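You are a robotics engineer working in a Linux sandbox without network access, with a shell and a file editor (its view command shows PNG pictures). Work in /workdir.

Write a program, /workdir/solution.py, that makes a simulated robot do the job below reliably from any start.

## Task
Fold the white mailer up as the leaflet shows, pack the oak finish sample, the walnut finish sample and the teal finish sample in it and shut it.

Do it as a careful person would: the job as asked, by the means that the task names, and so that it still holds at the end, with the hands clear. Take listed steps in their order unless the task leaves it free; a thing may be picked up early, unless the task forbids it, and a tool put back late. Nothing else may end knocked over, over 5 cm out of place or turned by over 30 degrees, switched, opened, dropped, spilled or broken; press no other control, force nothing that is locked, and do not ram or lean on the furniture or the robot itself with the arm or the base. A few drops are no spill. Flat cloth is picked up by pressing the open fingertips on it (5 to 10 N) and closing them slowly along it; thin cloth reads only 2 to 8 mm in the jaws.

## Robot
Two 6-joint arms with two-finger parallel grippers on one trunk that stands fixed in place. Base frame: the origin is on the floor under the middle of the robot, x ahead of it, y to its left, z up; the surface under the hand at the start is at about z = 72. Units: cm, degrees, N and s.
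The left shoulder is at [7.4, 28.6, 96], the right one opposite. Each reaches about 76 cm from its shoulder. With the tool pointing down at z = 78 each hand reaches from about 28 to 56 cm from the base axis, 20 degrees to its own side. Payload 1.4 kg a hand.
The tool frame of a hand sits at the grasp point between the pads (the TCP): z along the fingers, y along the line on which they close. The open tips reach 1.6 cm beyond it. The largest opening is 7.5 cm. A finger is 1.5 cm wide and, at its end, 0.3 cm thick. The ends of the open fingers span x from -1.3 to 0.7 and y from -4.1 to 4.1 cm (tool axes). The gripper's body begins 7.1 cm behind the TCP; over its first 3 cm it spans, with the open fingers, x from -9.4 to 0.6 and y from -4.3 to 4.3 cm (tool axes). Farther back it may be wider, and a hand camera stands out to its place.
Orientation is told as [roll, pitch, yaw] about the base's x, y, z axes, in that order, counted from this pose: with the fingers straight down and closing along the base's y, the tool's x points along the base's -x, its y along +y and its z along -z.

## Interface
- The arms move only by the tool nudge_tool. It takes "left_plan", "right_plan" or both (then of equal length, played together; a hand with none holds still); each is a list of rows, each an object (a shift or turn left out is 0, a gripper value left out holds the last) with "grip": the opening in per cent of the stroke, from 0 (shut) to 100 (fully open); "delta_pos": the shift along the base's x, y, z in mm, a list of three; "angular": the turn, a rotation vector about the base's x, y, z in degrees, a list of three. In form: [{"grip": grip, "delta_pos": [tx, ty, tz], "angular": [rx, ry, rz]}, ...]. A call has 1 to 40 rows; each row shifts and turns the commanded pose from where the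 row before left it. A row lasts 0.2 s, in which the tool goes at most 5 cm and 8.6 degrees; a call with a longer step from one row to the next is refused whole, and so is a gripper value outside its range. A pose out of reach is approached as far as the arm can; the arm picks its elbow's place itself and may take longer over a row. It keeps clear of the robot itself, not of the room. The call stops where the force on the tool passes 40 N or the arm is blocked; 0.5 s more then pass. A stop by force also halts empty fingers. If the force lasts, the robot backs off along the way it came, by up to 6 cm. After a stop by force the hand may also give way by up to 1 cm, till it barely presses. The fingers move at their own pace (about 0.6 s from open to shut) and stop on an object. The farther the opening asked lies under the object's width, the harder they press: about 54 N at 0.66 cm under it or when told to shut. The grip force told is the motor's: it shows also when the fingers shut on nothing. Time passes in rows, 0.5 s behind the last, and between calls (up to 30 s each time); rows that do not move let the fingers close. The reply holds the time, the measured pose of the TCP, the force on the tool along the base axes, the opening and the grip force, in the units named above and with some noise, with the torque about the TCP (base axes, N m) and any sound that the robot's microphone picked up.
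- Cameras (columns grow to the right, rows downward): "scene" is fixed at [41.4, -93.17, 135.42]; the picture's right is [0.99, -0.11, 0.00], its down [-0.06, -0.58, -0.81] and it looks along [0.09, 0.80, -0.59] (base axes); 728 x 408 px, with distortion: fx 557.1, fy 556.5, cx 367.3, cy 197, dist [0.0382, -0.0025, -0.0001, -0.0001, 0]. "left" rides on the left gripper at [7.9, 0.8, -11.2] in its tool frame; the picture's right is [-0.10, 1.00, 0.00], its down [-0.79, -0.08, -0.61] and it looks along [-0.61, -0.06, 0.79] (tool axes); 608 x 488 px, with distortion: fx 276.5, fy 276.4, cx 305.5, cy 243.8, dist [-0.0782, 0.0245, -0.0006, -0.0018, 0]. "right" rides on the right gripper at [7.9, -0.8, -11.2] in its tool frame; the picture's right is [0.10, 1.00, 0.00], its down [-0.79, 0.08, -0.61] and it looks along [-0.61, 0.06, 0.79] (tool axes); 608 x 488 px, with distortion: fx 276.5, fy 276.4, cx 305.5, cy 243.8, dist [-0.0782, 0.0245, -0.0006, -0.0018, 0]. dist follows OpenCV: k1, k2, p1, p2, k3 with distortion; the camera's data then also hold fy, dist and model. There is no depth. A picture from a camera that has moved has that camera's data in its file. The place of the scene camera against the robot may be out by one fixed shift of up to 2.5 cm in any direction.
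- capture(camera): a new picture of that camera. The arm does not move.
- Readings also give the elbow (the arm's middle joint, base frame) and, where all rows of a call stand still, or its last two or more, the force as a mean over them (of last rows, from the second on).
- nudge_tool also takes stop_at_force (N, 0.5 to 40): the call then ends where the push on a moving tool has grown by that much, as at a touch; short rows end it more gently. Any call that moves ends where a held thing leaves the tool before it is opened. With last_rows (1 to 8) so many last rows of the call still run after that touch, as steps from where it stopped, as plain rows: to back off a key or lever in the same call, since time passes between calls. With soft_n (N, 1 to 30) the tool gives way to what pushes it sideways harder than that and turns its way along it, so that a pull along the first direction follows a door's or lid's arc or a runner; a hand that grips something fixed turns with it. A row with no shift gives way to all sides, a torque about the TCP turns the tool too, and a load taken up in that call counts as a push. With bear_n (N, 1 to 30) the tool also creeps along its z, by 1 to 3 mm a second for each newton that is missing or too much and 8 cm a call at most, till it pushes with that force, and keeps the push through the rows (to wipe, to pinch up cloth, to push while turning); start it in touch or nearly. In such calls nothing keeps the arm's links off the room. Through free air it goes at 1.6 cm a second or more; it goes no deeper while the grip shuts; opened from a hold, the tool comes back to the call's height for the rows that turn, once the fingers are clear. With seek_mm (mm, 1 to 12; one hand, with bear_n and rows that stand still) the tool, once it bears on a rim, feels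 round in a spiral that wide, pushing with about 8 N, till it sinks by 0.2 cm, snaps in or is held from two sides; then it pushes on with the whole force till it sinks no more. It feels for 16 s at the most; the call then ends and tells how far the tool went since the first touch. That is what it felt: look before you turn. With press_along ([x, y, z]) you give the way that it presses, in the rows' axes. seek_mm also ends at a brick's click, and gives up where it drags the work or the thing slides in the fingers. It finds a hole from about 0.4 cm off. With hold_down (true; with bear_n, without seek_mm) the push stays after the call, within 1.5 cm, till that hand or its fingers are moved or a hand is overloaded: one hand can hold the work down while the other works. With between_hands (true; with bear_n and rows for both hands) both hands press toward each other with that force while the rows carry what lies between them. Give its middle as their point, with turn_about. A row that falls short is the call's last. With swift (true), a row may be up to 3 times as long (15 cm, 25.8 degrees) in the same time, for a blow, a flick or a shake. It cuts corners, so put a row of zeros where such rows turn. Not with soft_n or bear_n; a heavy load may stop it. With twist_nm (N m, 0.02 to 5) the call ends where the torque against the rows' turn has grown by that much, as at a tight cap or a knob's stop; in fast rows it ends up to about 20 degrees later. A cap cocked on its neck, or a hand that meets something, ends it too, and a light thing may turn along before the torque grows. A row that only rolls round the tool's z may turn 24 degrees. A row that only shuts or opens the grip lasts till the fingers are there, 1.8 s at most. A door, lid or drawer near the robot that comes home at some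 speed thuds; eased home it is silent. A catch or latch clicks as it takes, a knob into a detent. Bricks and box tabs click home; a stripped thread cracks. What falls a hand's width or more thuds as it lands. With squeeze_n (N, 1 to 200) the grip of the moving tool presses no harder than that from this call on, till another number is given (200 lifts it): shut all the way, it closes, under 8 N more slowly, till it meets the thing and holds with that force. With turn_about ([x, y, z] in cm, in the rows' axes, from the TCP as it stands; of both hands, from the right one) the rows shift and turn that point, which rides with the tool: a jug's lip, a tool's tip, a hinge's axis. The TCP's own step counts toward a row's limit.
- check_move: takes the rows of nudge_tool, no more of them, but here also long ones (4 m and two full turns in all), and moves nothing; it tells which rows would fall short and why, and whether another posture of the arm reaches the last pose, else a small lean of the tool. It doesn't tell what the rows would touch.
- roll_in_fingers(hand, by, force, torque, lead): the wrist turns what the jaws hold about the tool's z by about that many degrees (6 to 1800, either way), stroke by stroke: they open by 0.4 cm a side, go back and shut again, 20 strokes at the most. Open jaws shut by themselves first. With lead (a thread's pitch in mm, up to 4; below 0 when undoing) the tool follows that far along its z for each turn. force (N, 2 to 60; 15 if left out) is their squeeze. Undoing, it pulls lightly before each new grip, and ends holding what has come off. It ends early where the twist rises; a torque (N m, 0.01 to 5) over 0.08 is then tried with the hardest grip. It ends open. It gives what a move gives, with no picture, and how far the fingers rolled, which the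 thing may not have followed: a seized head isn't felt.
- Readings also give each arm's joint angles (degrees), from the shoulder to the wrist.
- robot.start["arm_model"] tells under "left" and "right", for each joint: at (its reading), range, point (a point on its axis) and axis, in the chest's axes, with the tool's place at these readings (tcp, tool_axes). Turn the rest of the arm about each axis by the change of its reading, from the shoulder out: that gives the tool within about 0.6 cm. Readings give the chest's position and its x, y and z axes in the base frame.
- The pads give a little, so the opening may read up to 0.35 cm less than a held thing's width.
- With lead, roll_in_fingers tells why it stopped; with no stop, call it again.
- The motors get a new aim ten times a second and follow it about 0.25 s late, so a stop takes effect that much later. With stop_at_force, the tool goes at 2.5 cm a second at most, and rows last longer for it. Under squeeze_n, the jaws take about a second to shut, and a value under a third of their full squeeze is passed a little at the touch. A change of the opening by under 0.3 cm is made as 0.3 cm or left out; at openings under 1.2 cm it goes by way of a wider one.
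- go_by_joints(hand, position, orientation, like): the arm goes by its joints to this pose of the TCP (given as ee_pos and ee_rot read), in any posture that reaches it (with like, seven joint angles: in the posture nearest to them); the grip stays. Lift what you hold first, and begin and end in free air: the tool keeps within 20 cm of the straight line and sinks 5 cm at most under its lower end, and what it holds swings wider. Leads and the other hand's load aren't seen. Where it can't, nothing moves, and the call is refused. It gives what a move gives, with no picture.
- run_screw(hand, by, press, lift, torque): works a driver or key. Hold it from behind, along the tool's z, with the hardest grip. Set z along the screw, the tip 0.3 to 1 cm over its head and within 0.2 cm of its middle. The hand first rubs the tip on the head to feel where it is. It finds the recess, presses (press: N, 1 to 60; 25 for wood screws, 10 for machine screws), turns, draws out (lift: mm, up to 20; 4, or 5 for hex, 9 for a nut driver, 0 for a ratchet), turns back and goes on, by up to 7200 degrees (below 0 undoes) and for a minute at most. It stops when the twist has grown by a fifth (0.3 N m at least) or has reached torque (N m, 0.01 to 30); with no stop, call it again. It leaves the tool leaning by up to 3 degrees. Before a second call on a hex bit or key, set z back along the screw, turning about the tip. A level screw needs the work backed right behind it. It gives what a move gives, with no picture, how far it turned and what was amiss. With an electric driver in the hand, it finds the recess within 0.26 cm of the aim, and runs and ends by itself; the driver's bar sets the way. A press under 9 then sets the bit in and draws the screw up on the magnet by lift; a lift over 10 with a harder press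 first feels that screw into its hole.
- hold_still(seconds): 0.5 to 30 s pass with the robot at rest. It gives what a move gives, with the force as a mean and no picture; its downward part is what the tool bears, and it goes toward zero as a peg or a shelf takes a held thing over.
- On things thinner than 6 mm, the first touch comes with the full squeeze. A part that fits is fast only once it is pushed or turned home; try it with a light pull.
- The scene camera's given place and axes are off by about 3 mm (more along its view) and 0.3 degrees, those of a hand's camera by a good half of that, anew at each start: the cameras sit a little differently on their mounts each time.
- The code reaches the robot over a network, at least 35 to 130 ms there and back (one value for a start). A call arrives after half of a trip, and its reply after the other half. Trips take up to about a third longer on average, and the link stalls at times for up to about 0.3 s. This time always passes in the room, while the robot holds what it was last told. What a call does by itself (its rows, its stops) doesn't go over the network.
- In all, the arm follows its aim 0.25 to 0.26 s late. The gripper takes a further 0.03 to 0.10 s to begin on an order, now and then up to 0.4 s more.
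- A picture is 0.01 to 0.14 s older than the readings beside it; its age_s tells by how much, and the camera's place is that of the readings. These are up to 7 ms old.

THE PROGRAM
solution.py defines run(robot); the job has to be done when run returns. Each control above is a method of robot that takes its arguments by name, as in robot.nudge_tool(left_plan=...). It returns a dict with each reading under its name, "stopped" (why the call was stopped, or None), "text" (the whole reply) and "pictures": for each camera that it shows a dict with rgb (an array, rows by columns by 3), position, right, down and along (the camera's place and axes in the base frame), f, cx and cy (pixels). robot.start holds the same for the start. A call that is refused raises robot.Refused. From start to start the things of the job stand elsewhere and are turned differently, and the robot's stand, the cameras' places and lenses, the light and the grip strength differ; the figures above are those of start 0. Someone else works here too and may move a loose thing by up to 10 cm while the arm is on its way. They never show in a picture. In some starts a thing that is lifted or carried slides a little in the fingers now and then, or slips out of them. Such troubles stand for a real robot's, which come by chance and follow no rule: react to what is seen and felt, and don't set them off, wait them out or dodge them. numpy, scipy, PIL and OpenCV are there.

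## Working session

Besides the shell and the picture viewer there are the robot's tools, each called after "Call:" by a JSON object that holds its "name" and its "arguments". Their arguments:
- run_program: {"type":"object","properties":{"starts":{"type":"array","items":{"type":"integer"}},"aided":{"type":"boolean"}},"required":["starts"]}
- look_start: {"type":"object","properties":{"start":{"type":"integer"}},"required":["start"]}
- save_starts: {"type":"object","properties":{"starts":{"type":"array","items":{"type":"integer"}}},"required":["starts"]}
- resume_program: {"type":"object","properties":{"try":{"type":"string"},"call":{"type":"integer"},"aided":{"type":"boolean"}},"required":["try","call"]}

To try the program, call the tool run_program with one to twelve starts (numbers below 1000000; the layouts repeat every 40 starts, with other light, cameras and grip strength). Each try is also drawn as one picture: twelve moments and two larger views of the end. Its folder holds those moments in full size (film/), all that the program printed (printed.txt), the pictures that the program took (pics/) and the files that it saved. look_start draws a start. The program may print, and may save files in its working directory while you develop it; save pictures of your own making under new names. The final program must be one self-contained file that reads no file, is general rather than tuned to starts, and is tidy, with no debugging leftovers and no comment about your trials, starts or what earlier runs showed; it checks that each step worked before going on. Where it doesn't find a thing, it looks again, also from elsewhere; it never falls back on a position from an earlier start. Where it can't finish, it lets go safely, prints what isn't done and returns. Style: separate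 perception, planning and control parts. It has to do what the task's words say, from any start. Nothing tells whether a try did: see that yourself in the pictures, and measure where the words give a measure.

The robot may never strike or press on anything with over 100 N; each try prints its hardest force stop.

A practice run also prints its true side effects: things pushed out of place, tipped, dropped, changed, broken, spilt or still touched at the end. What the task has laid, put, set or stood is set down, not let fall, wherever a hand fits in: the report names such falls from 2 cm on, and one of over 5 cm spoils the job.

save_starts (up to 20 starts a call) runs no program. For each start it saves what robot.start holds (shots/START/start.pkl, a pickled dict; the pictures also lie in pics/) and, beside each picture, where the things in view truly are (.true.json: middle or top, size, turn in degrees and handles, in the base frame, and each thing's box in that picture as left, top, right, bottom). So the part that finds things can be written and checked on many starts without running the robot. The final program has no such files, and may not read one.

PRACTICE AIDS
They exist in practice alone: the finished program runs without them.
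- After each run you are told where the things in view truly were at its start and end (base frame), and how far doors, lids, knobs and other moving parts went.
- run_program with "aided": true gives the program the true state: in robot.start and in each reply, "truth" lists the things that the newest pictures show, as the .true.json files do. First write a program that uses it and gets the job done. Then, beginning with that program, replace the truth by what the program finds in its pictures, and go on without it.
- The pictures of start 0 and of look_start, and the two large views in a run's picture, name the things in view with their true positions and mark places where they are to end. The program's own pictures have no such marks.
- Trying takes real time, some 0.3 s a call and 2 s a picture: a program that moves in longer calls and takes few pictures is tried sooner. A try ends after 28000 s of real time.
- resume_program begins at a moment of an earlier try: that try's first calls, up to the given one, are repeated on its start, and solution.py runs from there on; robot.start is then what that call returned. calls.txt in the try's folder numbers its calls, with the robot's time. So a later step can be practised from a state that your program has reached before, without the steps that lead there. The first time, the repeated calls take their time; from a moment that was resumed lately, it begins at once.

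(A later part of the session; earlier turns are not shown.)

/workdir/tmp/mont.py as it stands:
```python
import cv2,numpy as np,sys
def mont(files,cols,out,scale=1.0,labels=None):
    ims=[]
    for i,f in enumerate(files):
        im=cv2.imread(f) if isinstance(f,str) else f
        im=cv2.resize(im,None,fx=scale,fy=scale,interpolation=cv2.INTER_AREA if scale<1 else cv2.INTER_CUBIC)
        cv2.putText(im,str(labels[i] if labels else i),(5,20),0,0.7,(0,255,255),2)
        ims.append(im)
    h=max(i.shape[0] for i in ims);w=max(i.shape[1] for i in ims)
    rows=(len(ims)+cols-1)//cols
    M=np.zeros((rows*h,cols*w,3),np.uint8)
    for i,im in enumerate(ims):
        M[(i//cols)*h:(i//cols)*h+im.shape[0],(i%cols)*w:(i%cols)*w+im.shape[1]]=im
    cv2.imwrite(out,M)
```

View /workdir/tmp/z.png

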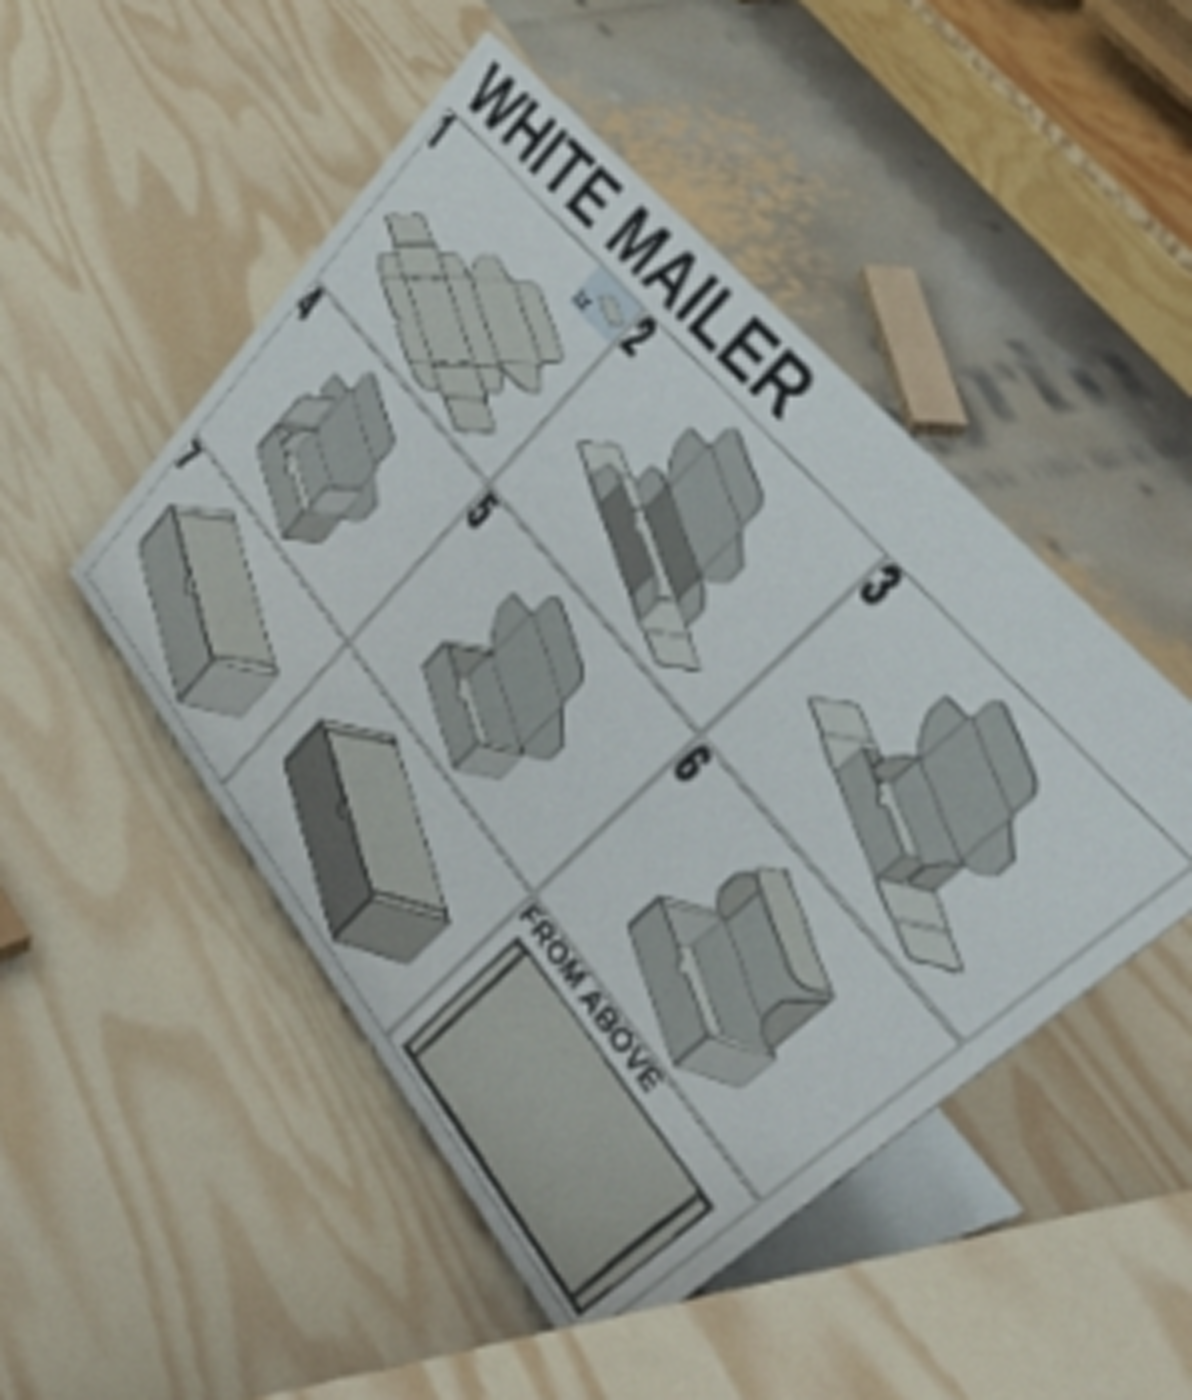

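View /workdir/tmp/sc1.png

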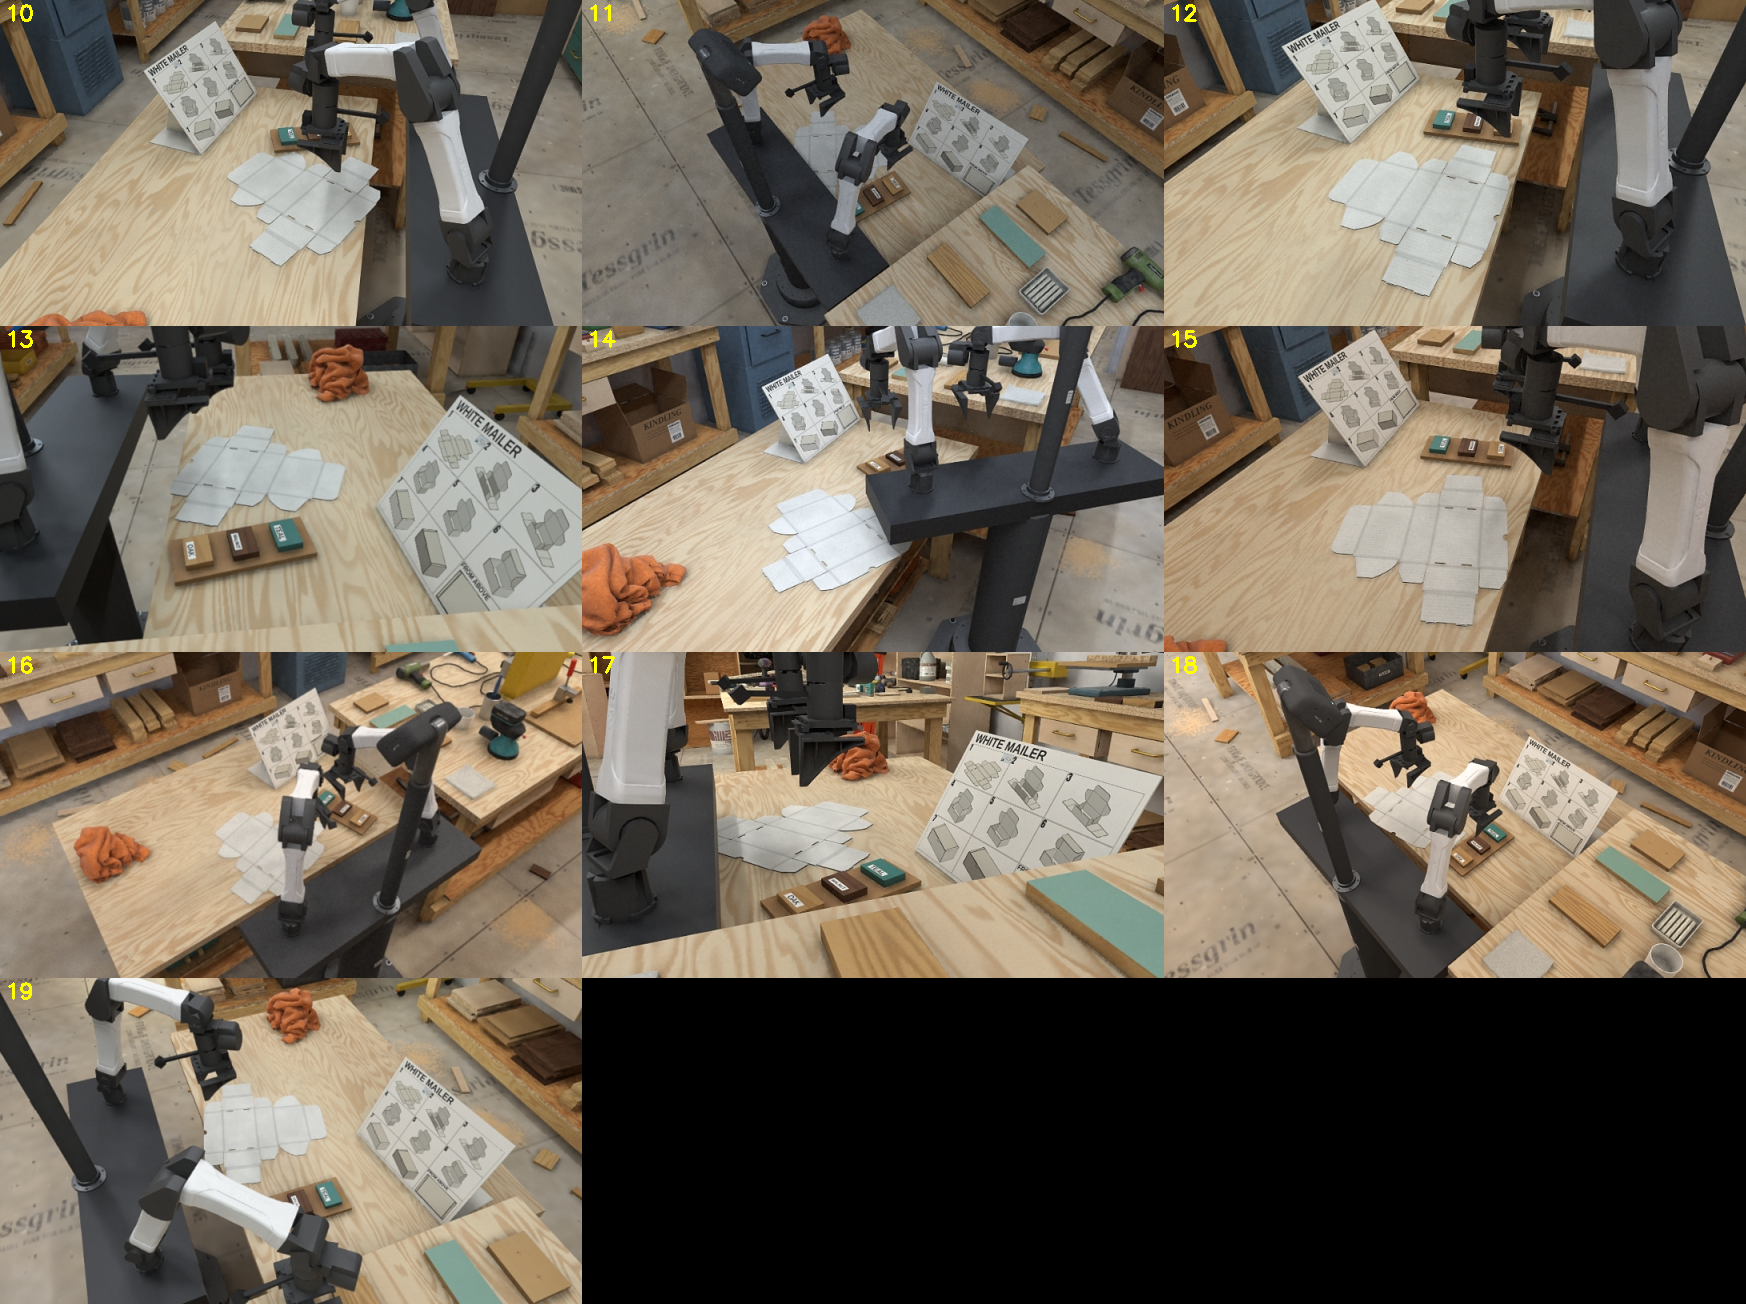

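View /workdir/tmp/sc2.png

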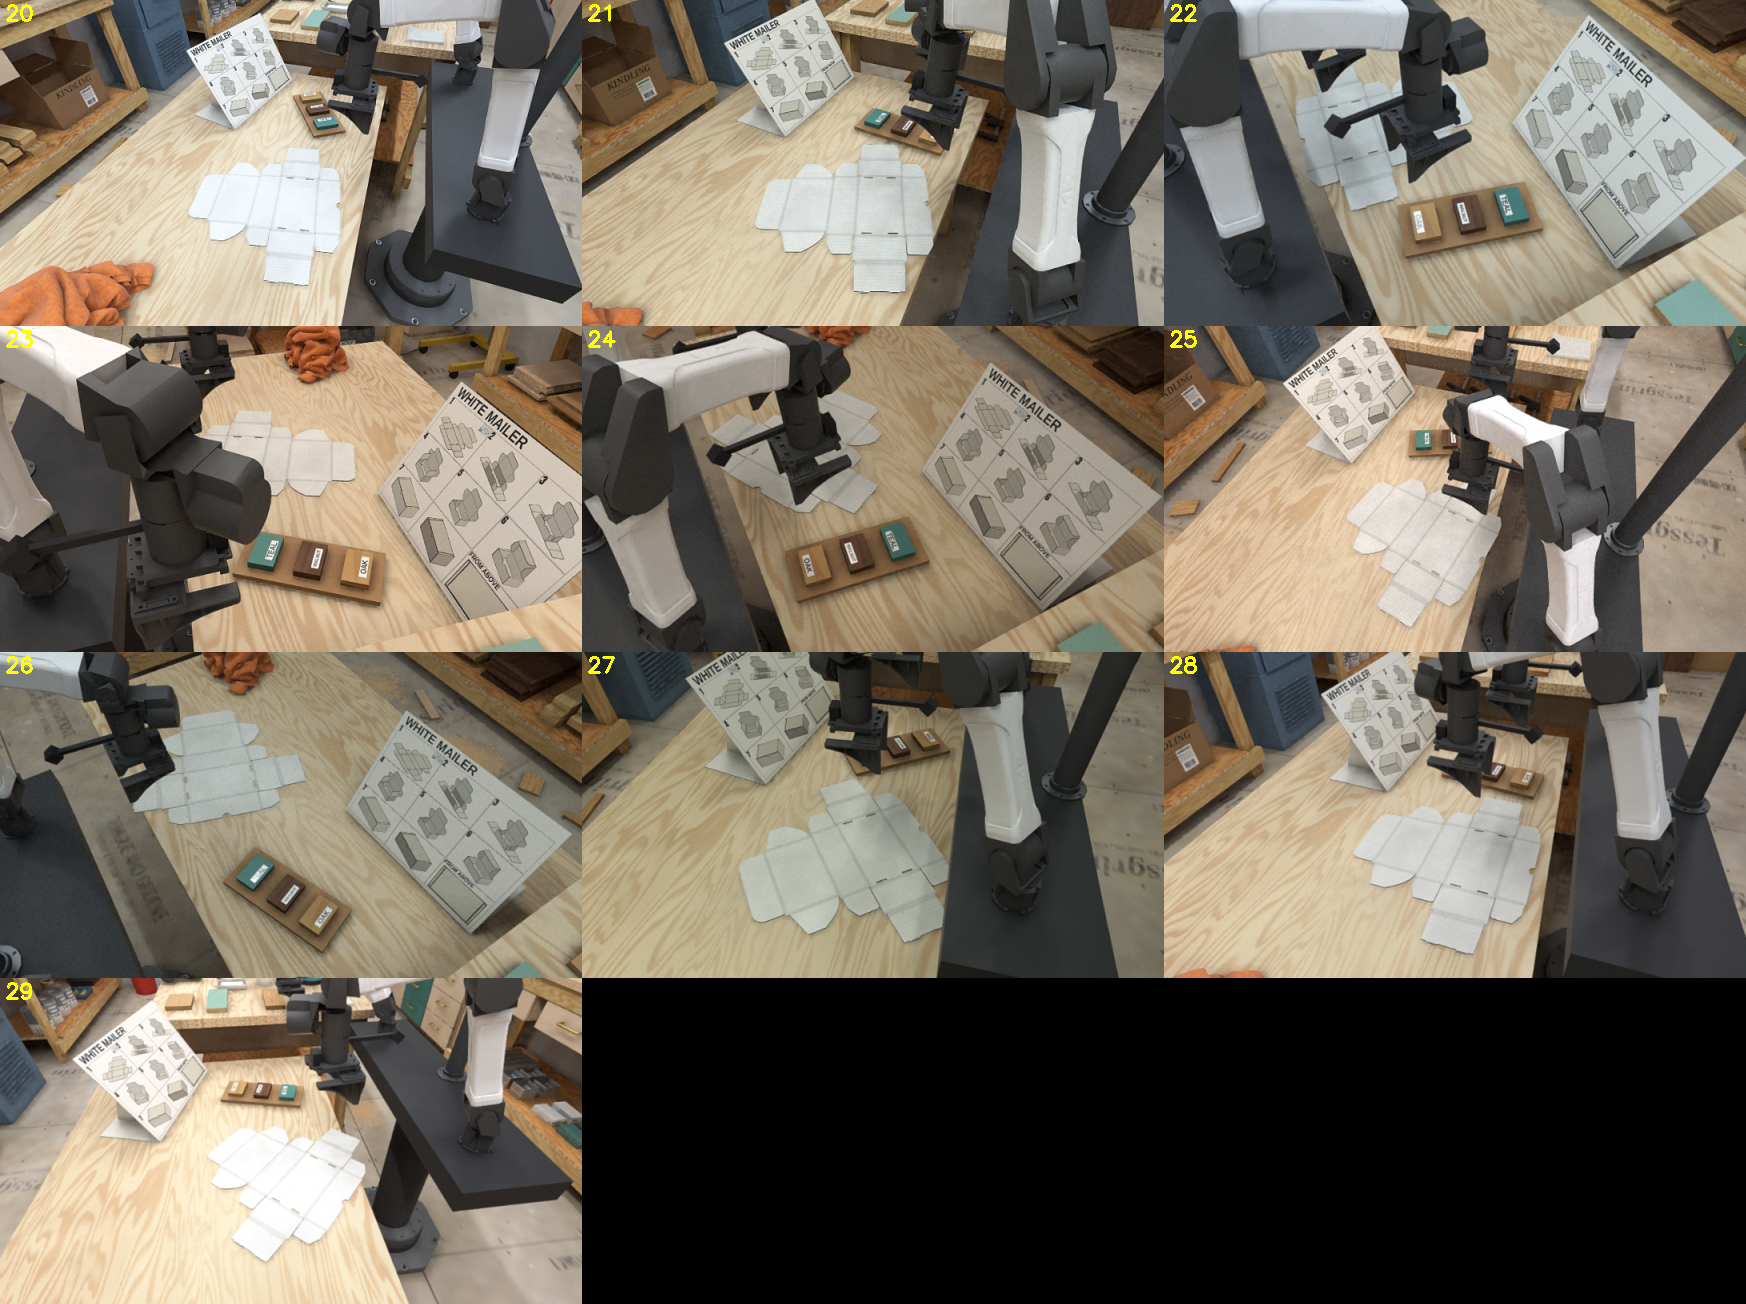

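View /workdir/tmp/sc3.png

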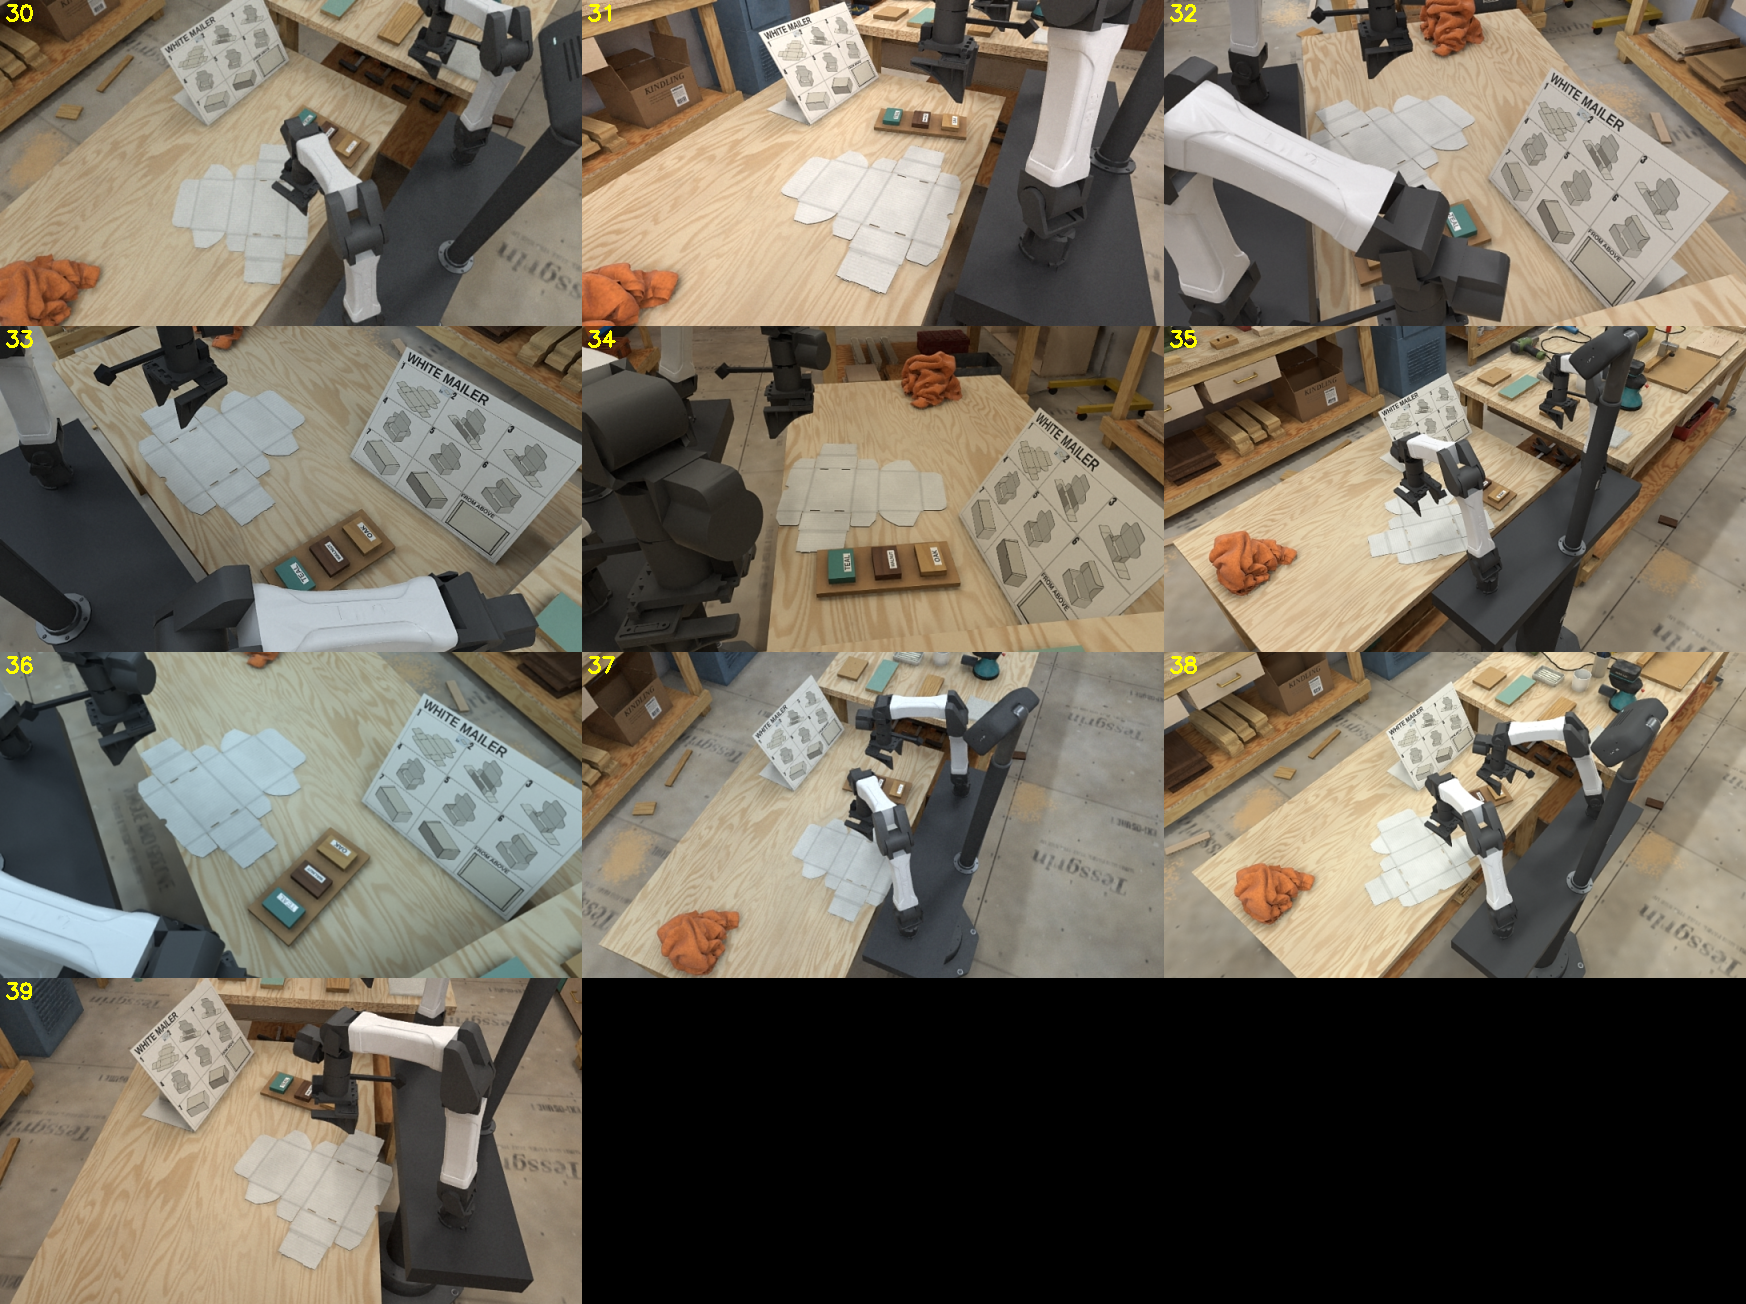

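```bash
cd /workdir/tmp; cat > geo.py <<'E'
import json,pickle,numpy as np,cv2,collections
def truth(s):
    T={}
    for c in ['scene','left','right']:
        for t in json.load(open(f'/workdir/shots/{s}/pics/000_{c}.true.json'))['things']: T[t['name']]=t
    return T
def start(s): return pickle.load(open(f'/workdir/shots/{s}/start.pkl','rb'))
def project(cam,P):
    d=P-cam['position']
    z=d@cam['along'];x=d@cam['right']/z;y=d@cam['down']/z
    k1,k2,p1,p2,k3=cam['dist'];r2=x*x+y*y;g=1+k1*r2+k2*r2**2+k3*r2**3
    xd=x*g+2*p1*x*y+p2*(r2+2*x*x);yd=y*g+p1*(r2+2*y*y)+2*p2*x*y
    return np.stack([cam['f']*xd+cam['cx'],cam['fy']*yd+cam['cy']],-1)
def mframe(T):
    m=T['white mailer'];c=np.array(m['centre'][:2]);a=np.radians(m['yaw'])
    # refine yaw from axes
    v=[]
    for n,t in T.items():
        if 'axis' in t:
            b=np.arctan2(t['axis'][1],t['axis'][0]); v.append((b-a+np.pi/4)%(np.pi/2)-np.pi/4)
    a+=np.mean(v)
    return c,a
if __name__=='__main__':
    D=collections.defaultdict(list)
    for s in range(40):
        T=truth(s);c,a=mframe(T);R=np.array([[np.cos(a),-np.sin(a)],[np.sin(a),np.cos(a)]])
        for n,t in T.items():
            if 'mailer' in n and n!='white mailer':
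                for k in ['centre','pivot','top']:
                    if k in t: D[n,k].append((np.array(t[k][:2])-c)@R)
                if 'handles' in t: D[n,'handle'].append((np.array(t['handles'][0][:2])-c)@R)
                if 'axis' in t: D[n,'axis'].append((np.array(t['axis'][:2]))@R)
                if 'shut_open' in t: D[n,'so'].append(t['shut_open'])
    for k in sorted(D): print(k,len(D[k]),np.round(np.mean(D[k],0),2),np.round(np.std(D[k],0),2))
E
python3 geo.py; python3 -c "
from geo import *
outs=[]
for s,c in [(21,'scene'),(20,'scene'),(15,'scene'),(28,'scene')]:
    T=truth(s);cc,a=mframe(T);cam=start(s)['pictures'][c]
    S=18
    u,v=np.meshgrid(np.arange(-26,26,1/S),np.arange(31,-15,-1/S))
    P=np.stack([cc[0]+u*np.cos(a)-v*np.sin(a),cc[1]+u*np.sin(a)+v*np.cos(a),72.3+0*u],-1)
    q=project(cam,P).astype(np.float32)
    outs.append(cv2.remap(cam['rgb'][...,::-1],q[...,0],q[...,1],cv2.INTER_CUBIC))
cv2.imwrite('z.png',np.hstack(outs[:2]))
"
```

```text
('white mailer back wall', 'axis') 38 [ 1. -0.] [0. 0.]
('white mailer back wall', 'centre') 38 [-0.01  8.91] [0.04 0.04]
('white mailer back wall', 'pivot') 38 [0.   5.66] [0.04 0.04]
('white mailer back wall', 'so') 38 [90.  0.] [0. 0.]
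('white mailer front wall', 'axis') 39 [-1.  0.] [0. 0.]
('white mailer front wall', 'centre') 39 [ 0.01 -8.89] [0.05 0.05]
('white mailer front wall', 'pivot') 39 [-0.   -5.65] [0.05 0.04]
('white mailer front wall', 'so') 39 [90.  0.] [0. 0.]
('white mailer inside', 'top') 40 [0.  0.4] [0.04 0.04]
('white mailer left back ear', 'axis') 18 [0. 1.] [0. 0.]
('white mailer left back ear', 'centre') 18 [-12.     8.76] [0.05 0.05]
('white mailer left back ear', 'handle') 18 [-13.93   8.36] [0.05 0.06]
('white mailer left back ear', 'pivot') 18 [-9.49  8.97] [0.05 0.05]
('white mailer left back ear', 'so') 18 [90.  0.] [0. 0.]
('white mailer left front ear', 'axis') 38 [0. 1.] [0. 0.]
('white mailer left front ear', 'centre') 38 [-12.    -8.77] [0.04 0.05]
('white mailer left front ear', 'handle') 38 [-13.94  -8.38] [0.04 0.06]
('white mailer left front ear', 'pivot') 38 [-9.48 -8.98] [0.04 0.05]
('white mailer left front ear', 'so') 38 [90.  0.] [0. 0.]
('white mailer left inner wall', 'axis') 10 [0. 1.] [0. 0.]
('white mailer left inner wall', 'centre') 10 [-20.21  -0.03] [0.02 0.06]
('white mailer left inner wall', 'handle') 10 [-22.64  -0.  ] [0.04 0.07]
('white mailer left inner wall', 'pivot') 10 [-1.699e+01 -1.000e-02] [0.03 0.04]
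('white mailer left inner wall', 'so') 10 [90.  0.] [0. 0.]
('white mailer left lid wing', 'axis') 1 [0. 1.] [0. 0.]
('white mailer left lid wing', 'centre') 1 [-11.15  17.62] [0. 0.]
('white mailer left lid wing', 'handle') 1 [-13.6   18.73] [0. 0.]
('white mailer left lid wing', 'pivot') 1 [-8.78 17.44] [0. 0.]
('white mailer left lid wing', 'so') 1 [90.  0.] [0. 0.]
('white mailer left outer wall', 'axis') 38 [0. 1.] [0. 0.]
('white mailer left outer wall', 'centre') 38 [-13.1  -0. ] [0.05 0.05]
('white mailer left outer wall', 'pivot') 38 [-9.83 -0.  ] [0.04 0.05]
('white mailer left outer wall', 'so') 38 [90.  0.] [0. 0.]
('white mailer left wall top', 'axis') 19 [0. 1.] [0. 0.]
('white mailer left wall top', 'centre') 19 [-1.668e+01  1.000e-02] [0.04 0.05]
('white mailer left wall top', 'pivot') 19 [-1.632e+01  1.000e-02] [0.04 0.06]
('white mailer left wall top', 'so') 19 [90.  0.] [0. 0.]
('white mailer lid', 'axis') 4 [ 1. -0.] [0. 0.]
('white mailer lid', 'centre') 4 [-1.000e-02  1.764e+01] [0.05 0.03]
('white mailer lid', 'pivot') 4 [ 0.   12.12] [0.03 0.02]
('white mailer lid', 'so') 4 [90.  0.] [0. 0.]
('white mailer right back ear', 'axis') 29 [-0. -1.] [0. 0.]
('white mailer right back ear', 'centre') 29 [12.    8.75] [0.05 0.06]
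('white mailer right back ear', 'handle') 29 [13.94  8.36] [0.04 0.05]
('white mailer right back ear', 'pivot') 29 [9.5  8.96] [0.05 0.05]
('white mailer right back ear', 'so') 29 [90.  0.] [0. 0.]
('white mailer right front ear', 'axis') 39 [-0. -1.] [0. 0.]
('white mailer right front ear', 'centre') 39 [12.   -8.77] [0.04 0.06]
('white mailer right front ear', 'handle') 39 [13.94 -8.38] [0.05 0.06]
('white mailer right front ear', 'pivot') 39 [ 9.49 -8.98] [0.05 0.05]
('white mailer right front ear', 'so') 39 [90.  0.] [0. 0.]
('white mailer right inner wall', 'axis') 30 [-0. -1.] [0. 0.]
('white mailer right inner wall', 'centre') 30 [ 2.022e+01 -1.000e-02] [0.04 0.07]
('white mailer right inner wall', 'handle') 30 [ 2.265e+01 -2.000e-02] [0.04 0.08]
('white mailer right inner wall', 'pivot') 30 [ 1.702e+01 -1.000e-02] [0.03 0.07]
('white mailer right inner wall', 'so') 30 [90.  0.] [0. 0.]
('white mailer right lid wing', 'axis') 6 [-0. -1.] [0. 0.]
('white mailer right lid wing', 'centre') 6 [11.13 17.64] [0.06 0.06]
('white mailer right lid wing', 'handle') 6 [13.52 18.74] [0.05 0.05]
('white mailer right lid wing', 'pivot') 6 [ 8.73 17.45] [0.04 0.03]
('white mailer right lid wing', 'so') 6 [90.  0.] [0. 0.]
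('white mailer right outer wall', 'axis') 38 [-0. -1.] [0. 0.]
('white mailer right outer wall', 'centre') 38 [ 1.31e+01 -1.00e-02] [0.04 0.06]
('white mailer right outer wall', 'pivot') 38 [ 9.84 -0.  ] [0.04 0.05]
('white mailer right outer wall', 'so') 38 [90.  0.] [0. 0.]
('white mailer right wall top', 'axis') 34 [-0. -1.] [0. 0.]
('white mailer right wall top', 'centre') 34 [ 1.67e+01 -1.00e-02] [0.05 0.07]
('white mailer right wall top', 'pivot') 34 [16.33 -0.  ] [0.03 0.07]
('white mailer right wall top', 'so') 34 [90.  0.] [0. 0.]
('white mailer tuck flap', 'axis') 2 [ 1. -0.] [0. 0.]
('white mailer tuck flap', 'centre') 2 [1.0e-02 2.6e+01] [0.07 0.01]
('white mailer tuck flap', 'handle') 2 [ 0.03 28.14] [0.09 0.01]
('white mailer tuck flap', 'pivot') 2 [ 0.   23.12] [0.07 0.01]
('white mailer tuck flap', 'so') 2 [90.  0.] [0. 0.]
```

View /workdir/tmp/z.png

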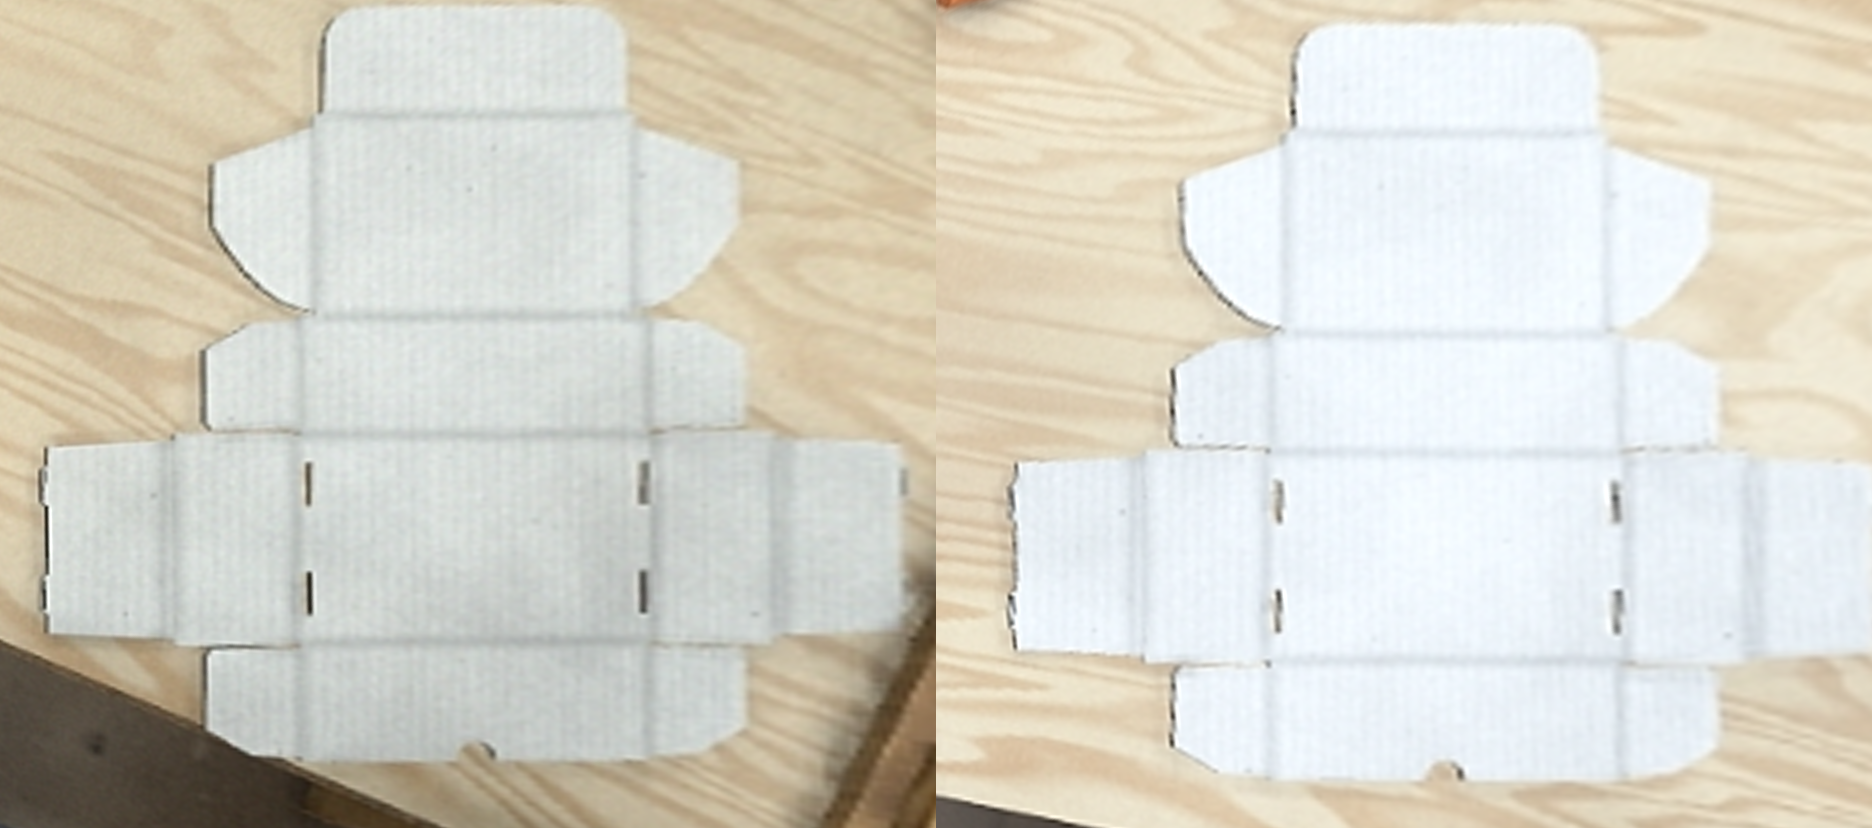

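```bash
cd /workdir
cat > solution.py <<'E'
import numpy as np, time, pickle
from scipy.spatial.transform import Rotation as Rot
R0=np.diag([-1.,1,-1])
def rmat(rpy): return Rot.from_euler('xyz',rpy,degrees=True).as_matrix()@R0
class B:
    def __init__(s,robot):
        s.r=robot; s.last=robot.start
        s.cmd={h:(np.array(robot.start[h+'_ee_pos']),rmat(robot.start[h+'_ee_rot'])) for h in ('left','right')}
    def go(s,v=3.0,w=7.0,wait=0,**kw):
        tg={h:kw.pop(h) for h in ('left','right') if h in kw}
        n=1;D={}
        for h,t in tg.items():
            p,R=s.cmd[h]; q=np.array(t[0],float); Q=rmat(t[1])
            rv=Rot.from_matrix(Q@R.T).as_rotvec(degrees=True)
            n=max(n,int(np.ceil(np.linalg.norm(q-p)/v)),int(np.ceil(np.linalg.norm(rv)/w)))
            D[h]=(q-p,rv); s.cmd[h]=(q,Q)
        for h,t in tg.items():
            rows=[dict(delta_pos=(D[h][0]*10/n).tolist(),angular=(D[h][1]/n).tolist()) for i in range(n)]+[{'delta_pos':[0,0,0]}]*wait
            if len(t)>2: rows[0]['grip']=t[2]
            kw[h+'_plan']=rows
        t0=time.time()
        s.last=r=s.r.nudge_tool(**kw)
        print('call',round(time.time()-t0,2),'t',r['t'],r['stopped'],list(r.get('pictures',{})))
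        for h in tg: print('  ',h,tg[h],'->',r[h+'_ee_pos'],r[h+'_ee_rot'],r[h+'_force'],r[h+'_opening'],r[h+'_joint angles'])
        return r
def run(robot):
    b=B(robot); log=[]
    print([k for k in robot.start]); print([m for m in dir(robot) if not m.startswith('_')])
    r=b.go(left=([32,12,96],[0,0,0]))
    print(r['text']); print([k for k in r]); log.append(r)
    def cap(c):
        t0=time.time(); r=robot.capture(camera=c); print('cap',c,round(time.time()-t0,2),list(r),r.get('t'),len(r.get('truth',[]))); log.append(r); return r
    r=cap('left'); print(r['text'])
    print(robot.check_move(left_plan=[dict(delta_pos=[600,0,0])]))
    for yaw,g in [(0,100),(-45,0),(-90,0),(45,0),(90,0)]:
        b.go(left=([36,2,86],[0,0,yaw],g),right=([36,-14,84],[35,0,0]) if 0 else ([34,-16,84],[0,-25,80]))
        cap('right')
        if yaw in (0,-45): cap('left')
    cap('scene')
    pickle.dump(log,open('log.pkl','wb'))
E
```

```text
(no output)
```

Call:
{"name": "run_program", "arguments": {"starts": [21], "aided": true}}

```text
start 21: the program ran to its end; ended at 17 s after 16 calls; force stops 0; side effects: none; picture: runs/003_start21/film.png
truly, at the start (base frame, cm): white mailer middle [40.7, 5.3, 72.1], turned -67.0 degrees; oak finish sample middle [36.9, -24.5, 74.2], turned -94.0 degrees; white mailer inside top [41.0, 5.5, 72.3], turned -67.0 degrees; walnut finish sample middle [45.8, -25.0, 74.2], turned -94.0 degrees; teal finish sample middle [54.8, -25.6, 74.2], turned -94.0 degrees; white mailer front wall middle [32.5, 1.8, 72.1], turned to 0.0 degrees (shut 90.0, open 0.0); white mailer left front ear middle [27.9, 12.9, 72.1], turned to -0.0 degrees (shut 90.0, open 0.0); sample board middle [45.8, -25.0, 72.7], turned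 -94.0 degrees; white mailer right front ear middle [37.3, -9.2, 72.1], turned to -0.0 degrees (shut 90.0, open 0.0); white mailer left outer wall middle [35.5, 17.3, 72.1], turned to -0.0 degrees (shut 90.0, open 0.0); white mailer right inner wall middle [48.6, -13.3, 72.1], turned to 0.0 degrees (shut 90.0, open 0.0); white mailer left wall top middle [34.1, 20.6, 72.1], turned to 0.0 degrees (shut 90.0, open 0.0); white mailer right wall top middle [47.2, -10.0, 72.1], turned to 0.0 degrees (shut 90.0, open 0.0); white mailer right outer wall middle [45.8, -6.7, 72.1], turned to -0.0 degrees (shut 90.0, open 0.0); white mailer left inner wall middle [32.7, 23.9, 72.1], turned to 0.0 degrees (shut 90.0, open 0.0); white mailer back wall middle [48.9, 8.8, 72.1], turned to -0.0 degrees (shut 90.0, open 0.0)
truly, at the end (base frame, cm): white mailer middle [40.7, 5.3, 72.1], turned -67.0 degrees; oak finish sample middle [36.9, -24.5, 74.2], turned -94.0 degrees; white mailer inside top [41.0, 5.5, 72.3], turned -67.0 degrees; walnut finish sample middle [45.8, -25.0, 74.2], turned -94.0 degrees; teal finish sample middle [54.8, -25.6, 74.2], turned -94.0 degrees; white mailer right front ear middle [37.3, -9.2, 72.1], turned to -0.0 degrees (shut 90.0, open 0.0); white mailer front wall middle [32.5, 1.8, 72.1], turned to 0.0 degrees (shut 90.0, open 0.0); sample board middle [45.8, -25.0, 72.7], turned -94.0 degrees; white mailer right wall top middle [47.2, -10.0, 72.1], turned to 0.0 degrees (shut 90.0, open 0.0); white mailer right inner wall middle [48.6, -13.3, 72.1], turned to 0.0 degrees (shut 90.0, open 0.0); white mailer right outer wall middle [45.8, -6.7, 72.1], turned to -0.0 degrees (shut 90.0, open 0.0); white mailer left front ear middle [27.9, 12.9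, 72.1], turned to -0.0 degrees (shut 90.0, open 0.0); white mailer back wall middle [48.9, 8.8, 72.1], turned to -0.0 degrees (shut 90.0, open 0.0); white mailer left outer wall middle [35.5, 17.3, 72.1], turned to -0.0 degrees (shut 90.0, open 0.0); white mailer right back ear middle [53.5, -2.3, 72.1], turned to 0.0 degrees (shut 90.0, open 0.0); white mailer left wall top middle [34.1, 20.6, 72.1], turned to 0.0 degrees (shut 90.0, open 0.0)
truly, parts that move: white mailer front wall turns from 90 (shut) to 0 (open) degrees: 0 at the start, 0 to 0 on the way, 0 at the end; white mailer left front ear turns from 90 (shut) to 0 (open) degrees: -0 at the start, -0 to -0 on the way, -0 at the end; white mailer right front ear turns from 90 (shut) to 0 (open) degrees: -0 at the start, -0 to -0 on the way, -0 at the end; white mailer left outer wall turns from 90 (shut) to 0 (open) degrees: -0 at the start, -0 to -0 on the way, -0 at the end; white mailer right inner wall turns from 90 (shut) to 0 (open) degrees: 0 at the start, 0 to 0 on the way, 0 at the end; white mailer left wall top turns from 90 (shut) to 0 (open) degrees: 0 at the start, 0 to 0 on the way, 0 at the end; white mailer right wall top turns from 90 (shut) to 0 (open) degrees: 0 at the start, 0 to 0 on the way, 0 at the end; white mailer right outer wall turns from 90 (shut) to 0 (open) degrees: -0 at the start, -0 to -0 on the way, -0 at the end
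 'moves': 'turns', 'axis': [-0.92, -0.39, 0.0], 'pivot': [47.4, -10.3, 72.1], 'now': 0.0, 'shut_open': [90.0, 0.0]}, {'name': 'white mailer right wall top', 'centre': [47.2, -10.0, 72.1], 'moves': 'turns', 'axis': [-0.92, -0.39, 0.0], 'pivot': [47.1, -9.7, 72.1], 'now': 0.0, 'shut_open': [90.0, 0.0]}], 'pictures': {}}
call 1.92 t 4.9 None []
   left ([36, 2, 86], [0, 0, 0], 100) -> [36.0, 2.38, 86.04] [0.2, 0.0, -0.1] [-0.8, 0.1, -0.1] 7.51 [38.8, 41.7, 0.0, 75.0, 63.4, 90.2, 38.7]
   right ([34, -16, 84], [0, -25, 80]) -> [34.18, -16.03, 84.01] [-0.3, -25.0, 79.7] [0.3, -0.6, -0.5] 7.51 [21.7, 10.4, 0.0, 126.7, 28.8, 69.1, -55.3]
cap right 0.85 ['stopped', 'text', 'taken', 'truth', 'pictures'] None 16
cap left 0.58 ['stopped', 'text', 'taken', 'truth', 'pictures'] None 16
call 1.28 t 7.2 None []
   left ([36, 2, 86], [0, 0, -45], 0) -> [36.02, 2.16, 86.19] [-0.1, -0.2, -44.6] [-0.7, 0.1, 0.5] 0.0 [42.9, 44.4, 0.0, 69.9, 65.5, 89.9, -1.6]
   right ([34, -16, 84], [0, -25, 80]) -> [34.15, -16.06, 83.98] [-0.3, -25.0, 79.8] [-0.8, -1.6, 0.9] 7.51 [21.7, 10.4, 0.0, 126.8, 28.8, 69.1, -55.4]
cap right 0.57 ['stopped', 'text', 'taken', 'truth', 'pictures'] None 16
cap left 0.6 ['stopped', 'text', 'taken', 'truth', 'pictures'] None 16
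call 1.38 t 9.6 None []
   left ([36, 2, 86], [0, 0, -90], 0) -> [36.05, 2.23, 85.85] [-0.4, 0.3, -89.6] [-0.9, 2.1, -1.4] 0.0 [46.9, 42.0, 0.0, 74.9, 63.5, 89.9, -42.7]
   right ([34, -16, 84], [0, -25, 80]) -> [34.14, -16.06, 83.97] [-0.3, -25.0, 79.8] [0.1, -1.1, 0.1] 7.51 [21.7, 10.4, 0.0, 126.8, 28.8, 69.1, -55.4]
cap right 0.59 ['stopped', 'text', 'taken', 'truth', 'pictures'] None 16
call 3.49 t 14.5 None []
   left ([36, 2, 86], [0, 0, 45], 0) -> [35.83, 2.02, 85.87] [0.3, 0.1, 44.9] [-2.0, 0.4, 0.9] 0.0 [37.0, 35.5, 0.0, 85.7, 59.0, 90.0, 81.9]
   right ([34, -16, 84], [0, -25, 80]) -> [34.13, -16.05, 83.97] [-0.3, -25.0, 79.8] [-0.5, -0.3, 0.2] 7.51 [21.7, 10.4, 0.0, 126.8, 28.8, 69.1, -55.4]
cap right 0.75 ['stopped', 'text', 'taken', 'truth', 'pictures'] None 16
call 1.28 t 16.5 None []
   left ([36, 2, 86], [0, 0, 90], 0) -> [36.09, 2.25, 85.9] [0.4, -0.2, 80.6] [0.1, -1.3, -0.5] 0.0 [37.2, 30.2, 0.0, 94.2, 56.1, 89.9, 117.7]
   right ([34, -16, 84], [0, -25, 80]) -> [34.13, -16.05, 83.96] [-0.3, -25.0, 79.8] [-0.2, -0.1, 0.6] 7.51 [21.7, 10.4, 0.0, 126.8, 28.8, 69.1, -55.4]
cap right 0.64 ['stopped', 'text', 'taken', 'truth', 'pictures'] None 16
cap scene 0.53 ['stopped', 'text', 'taken', 'truth', 'pictures'] None 16
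```

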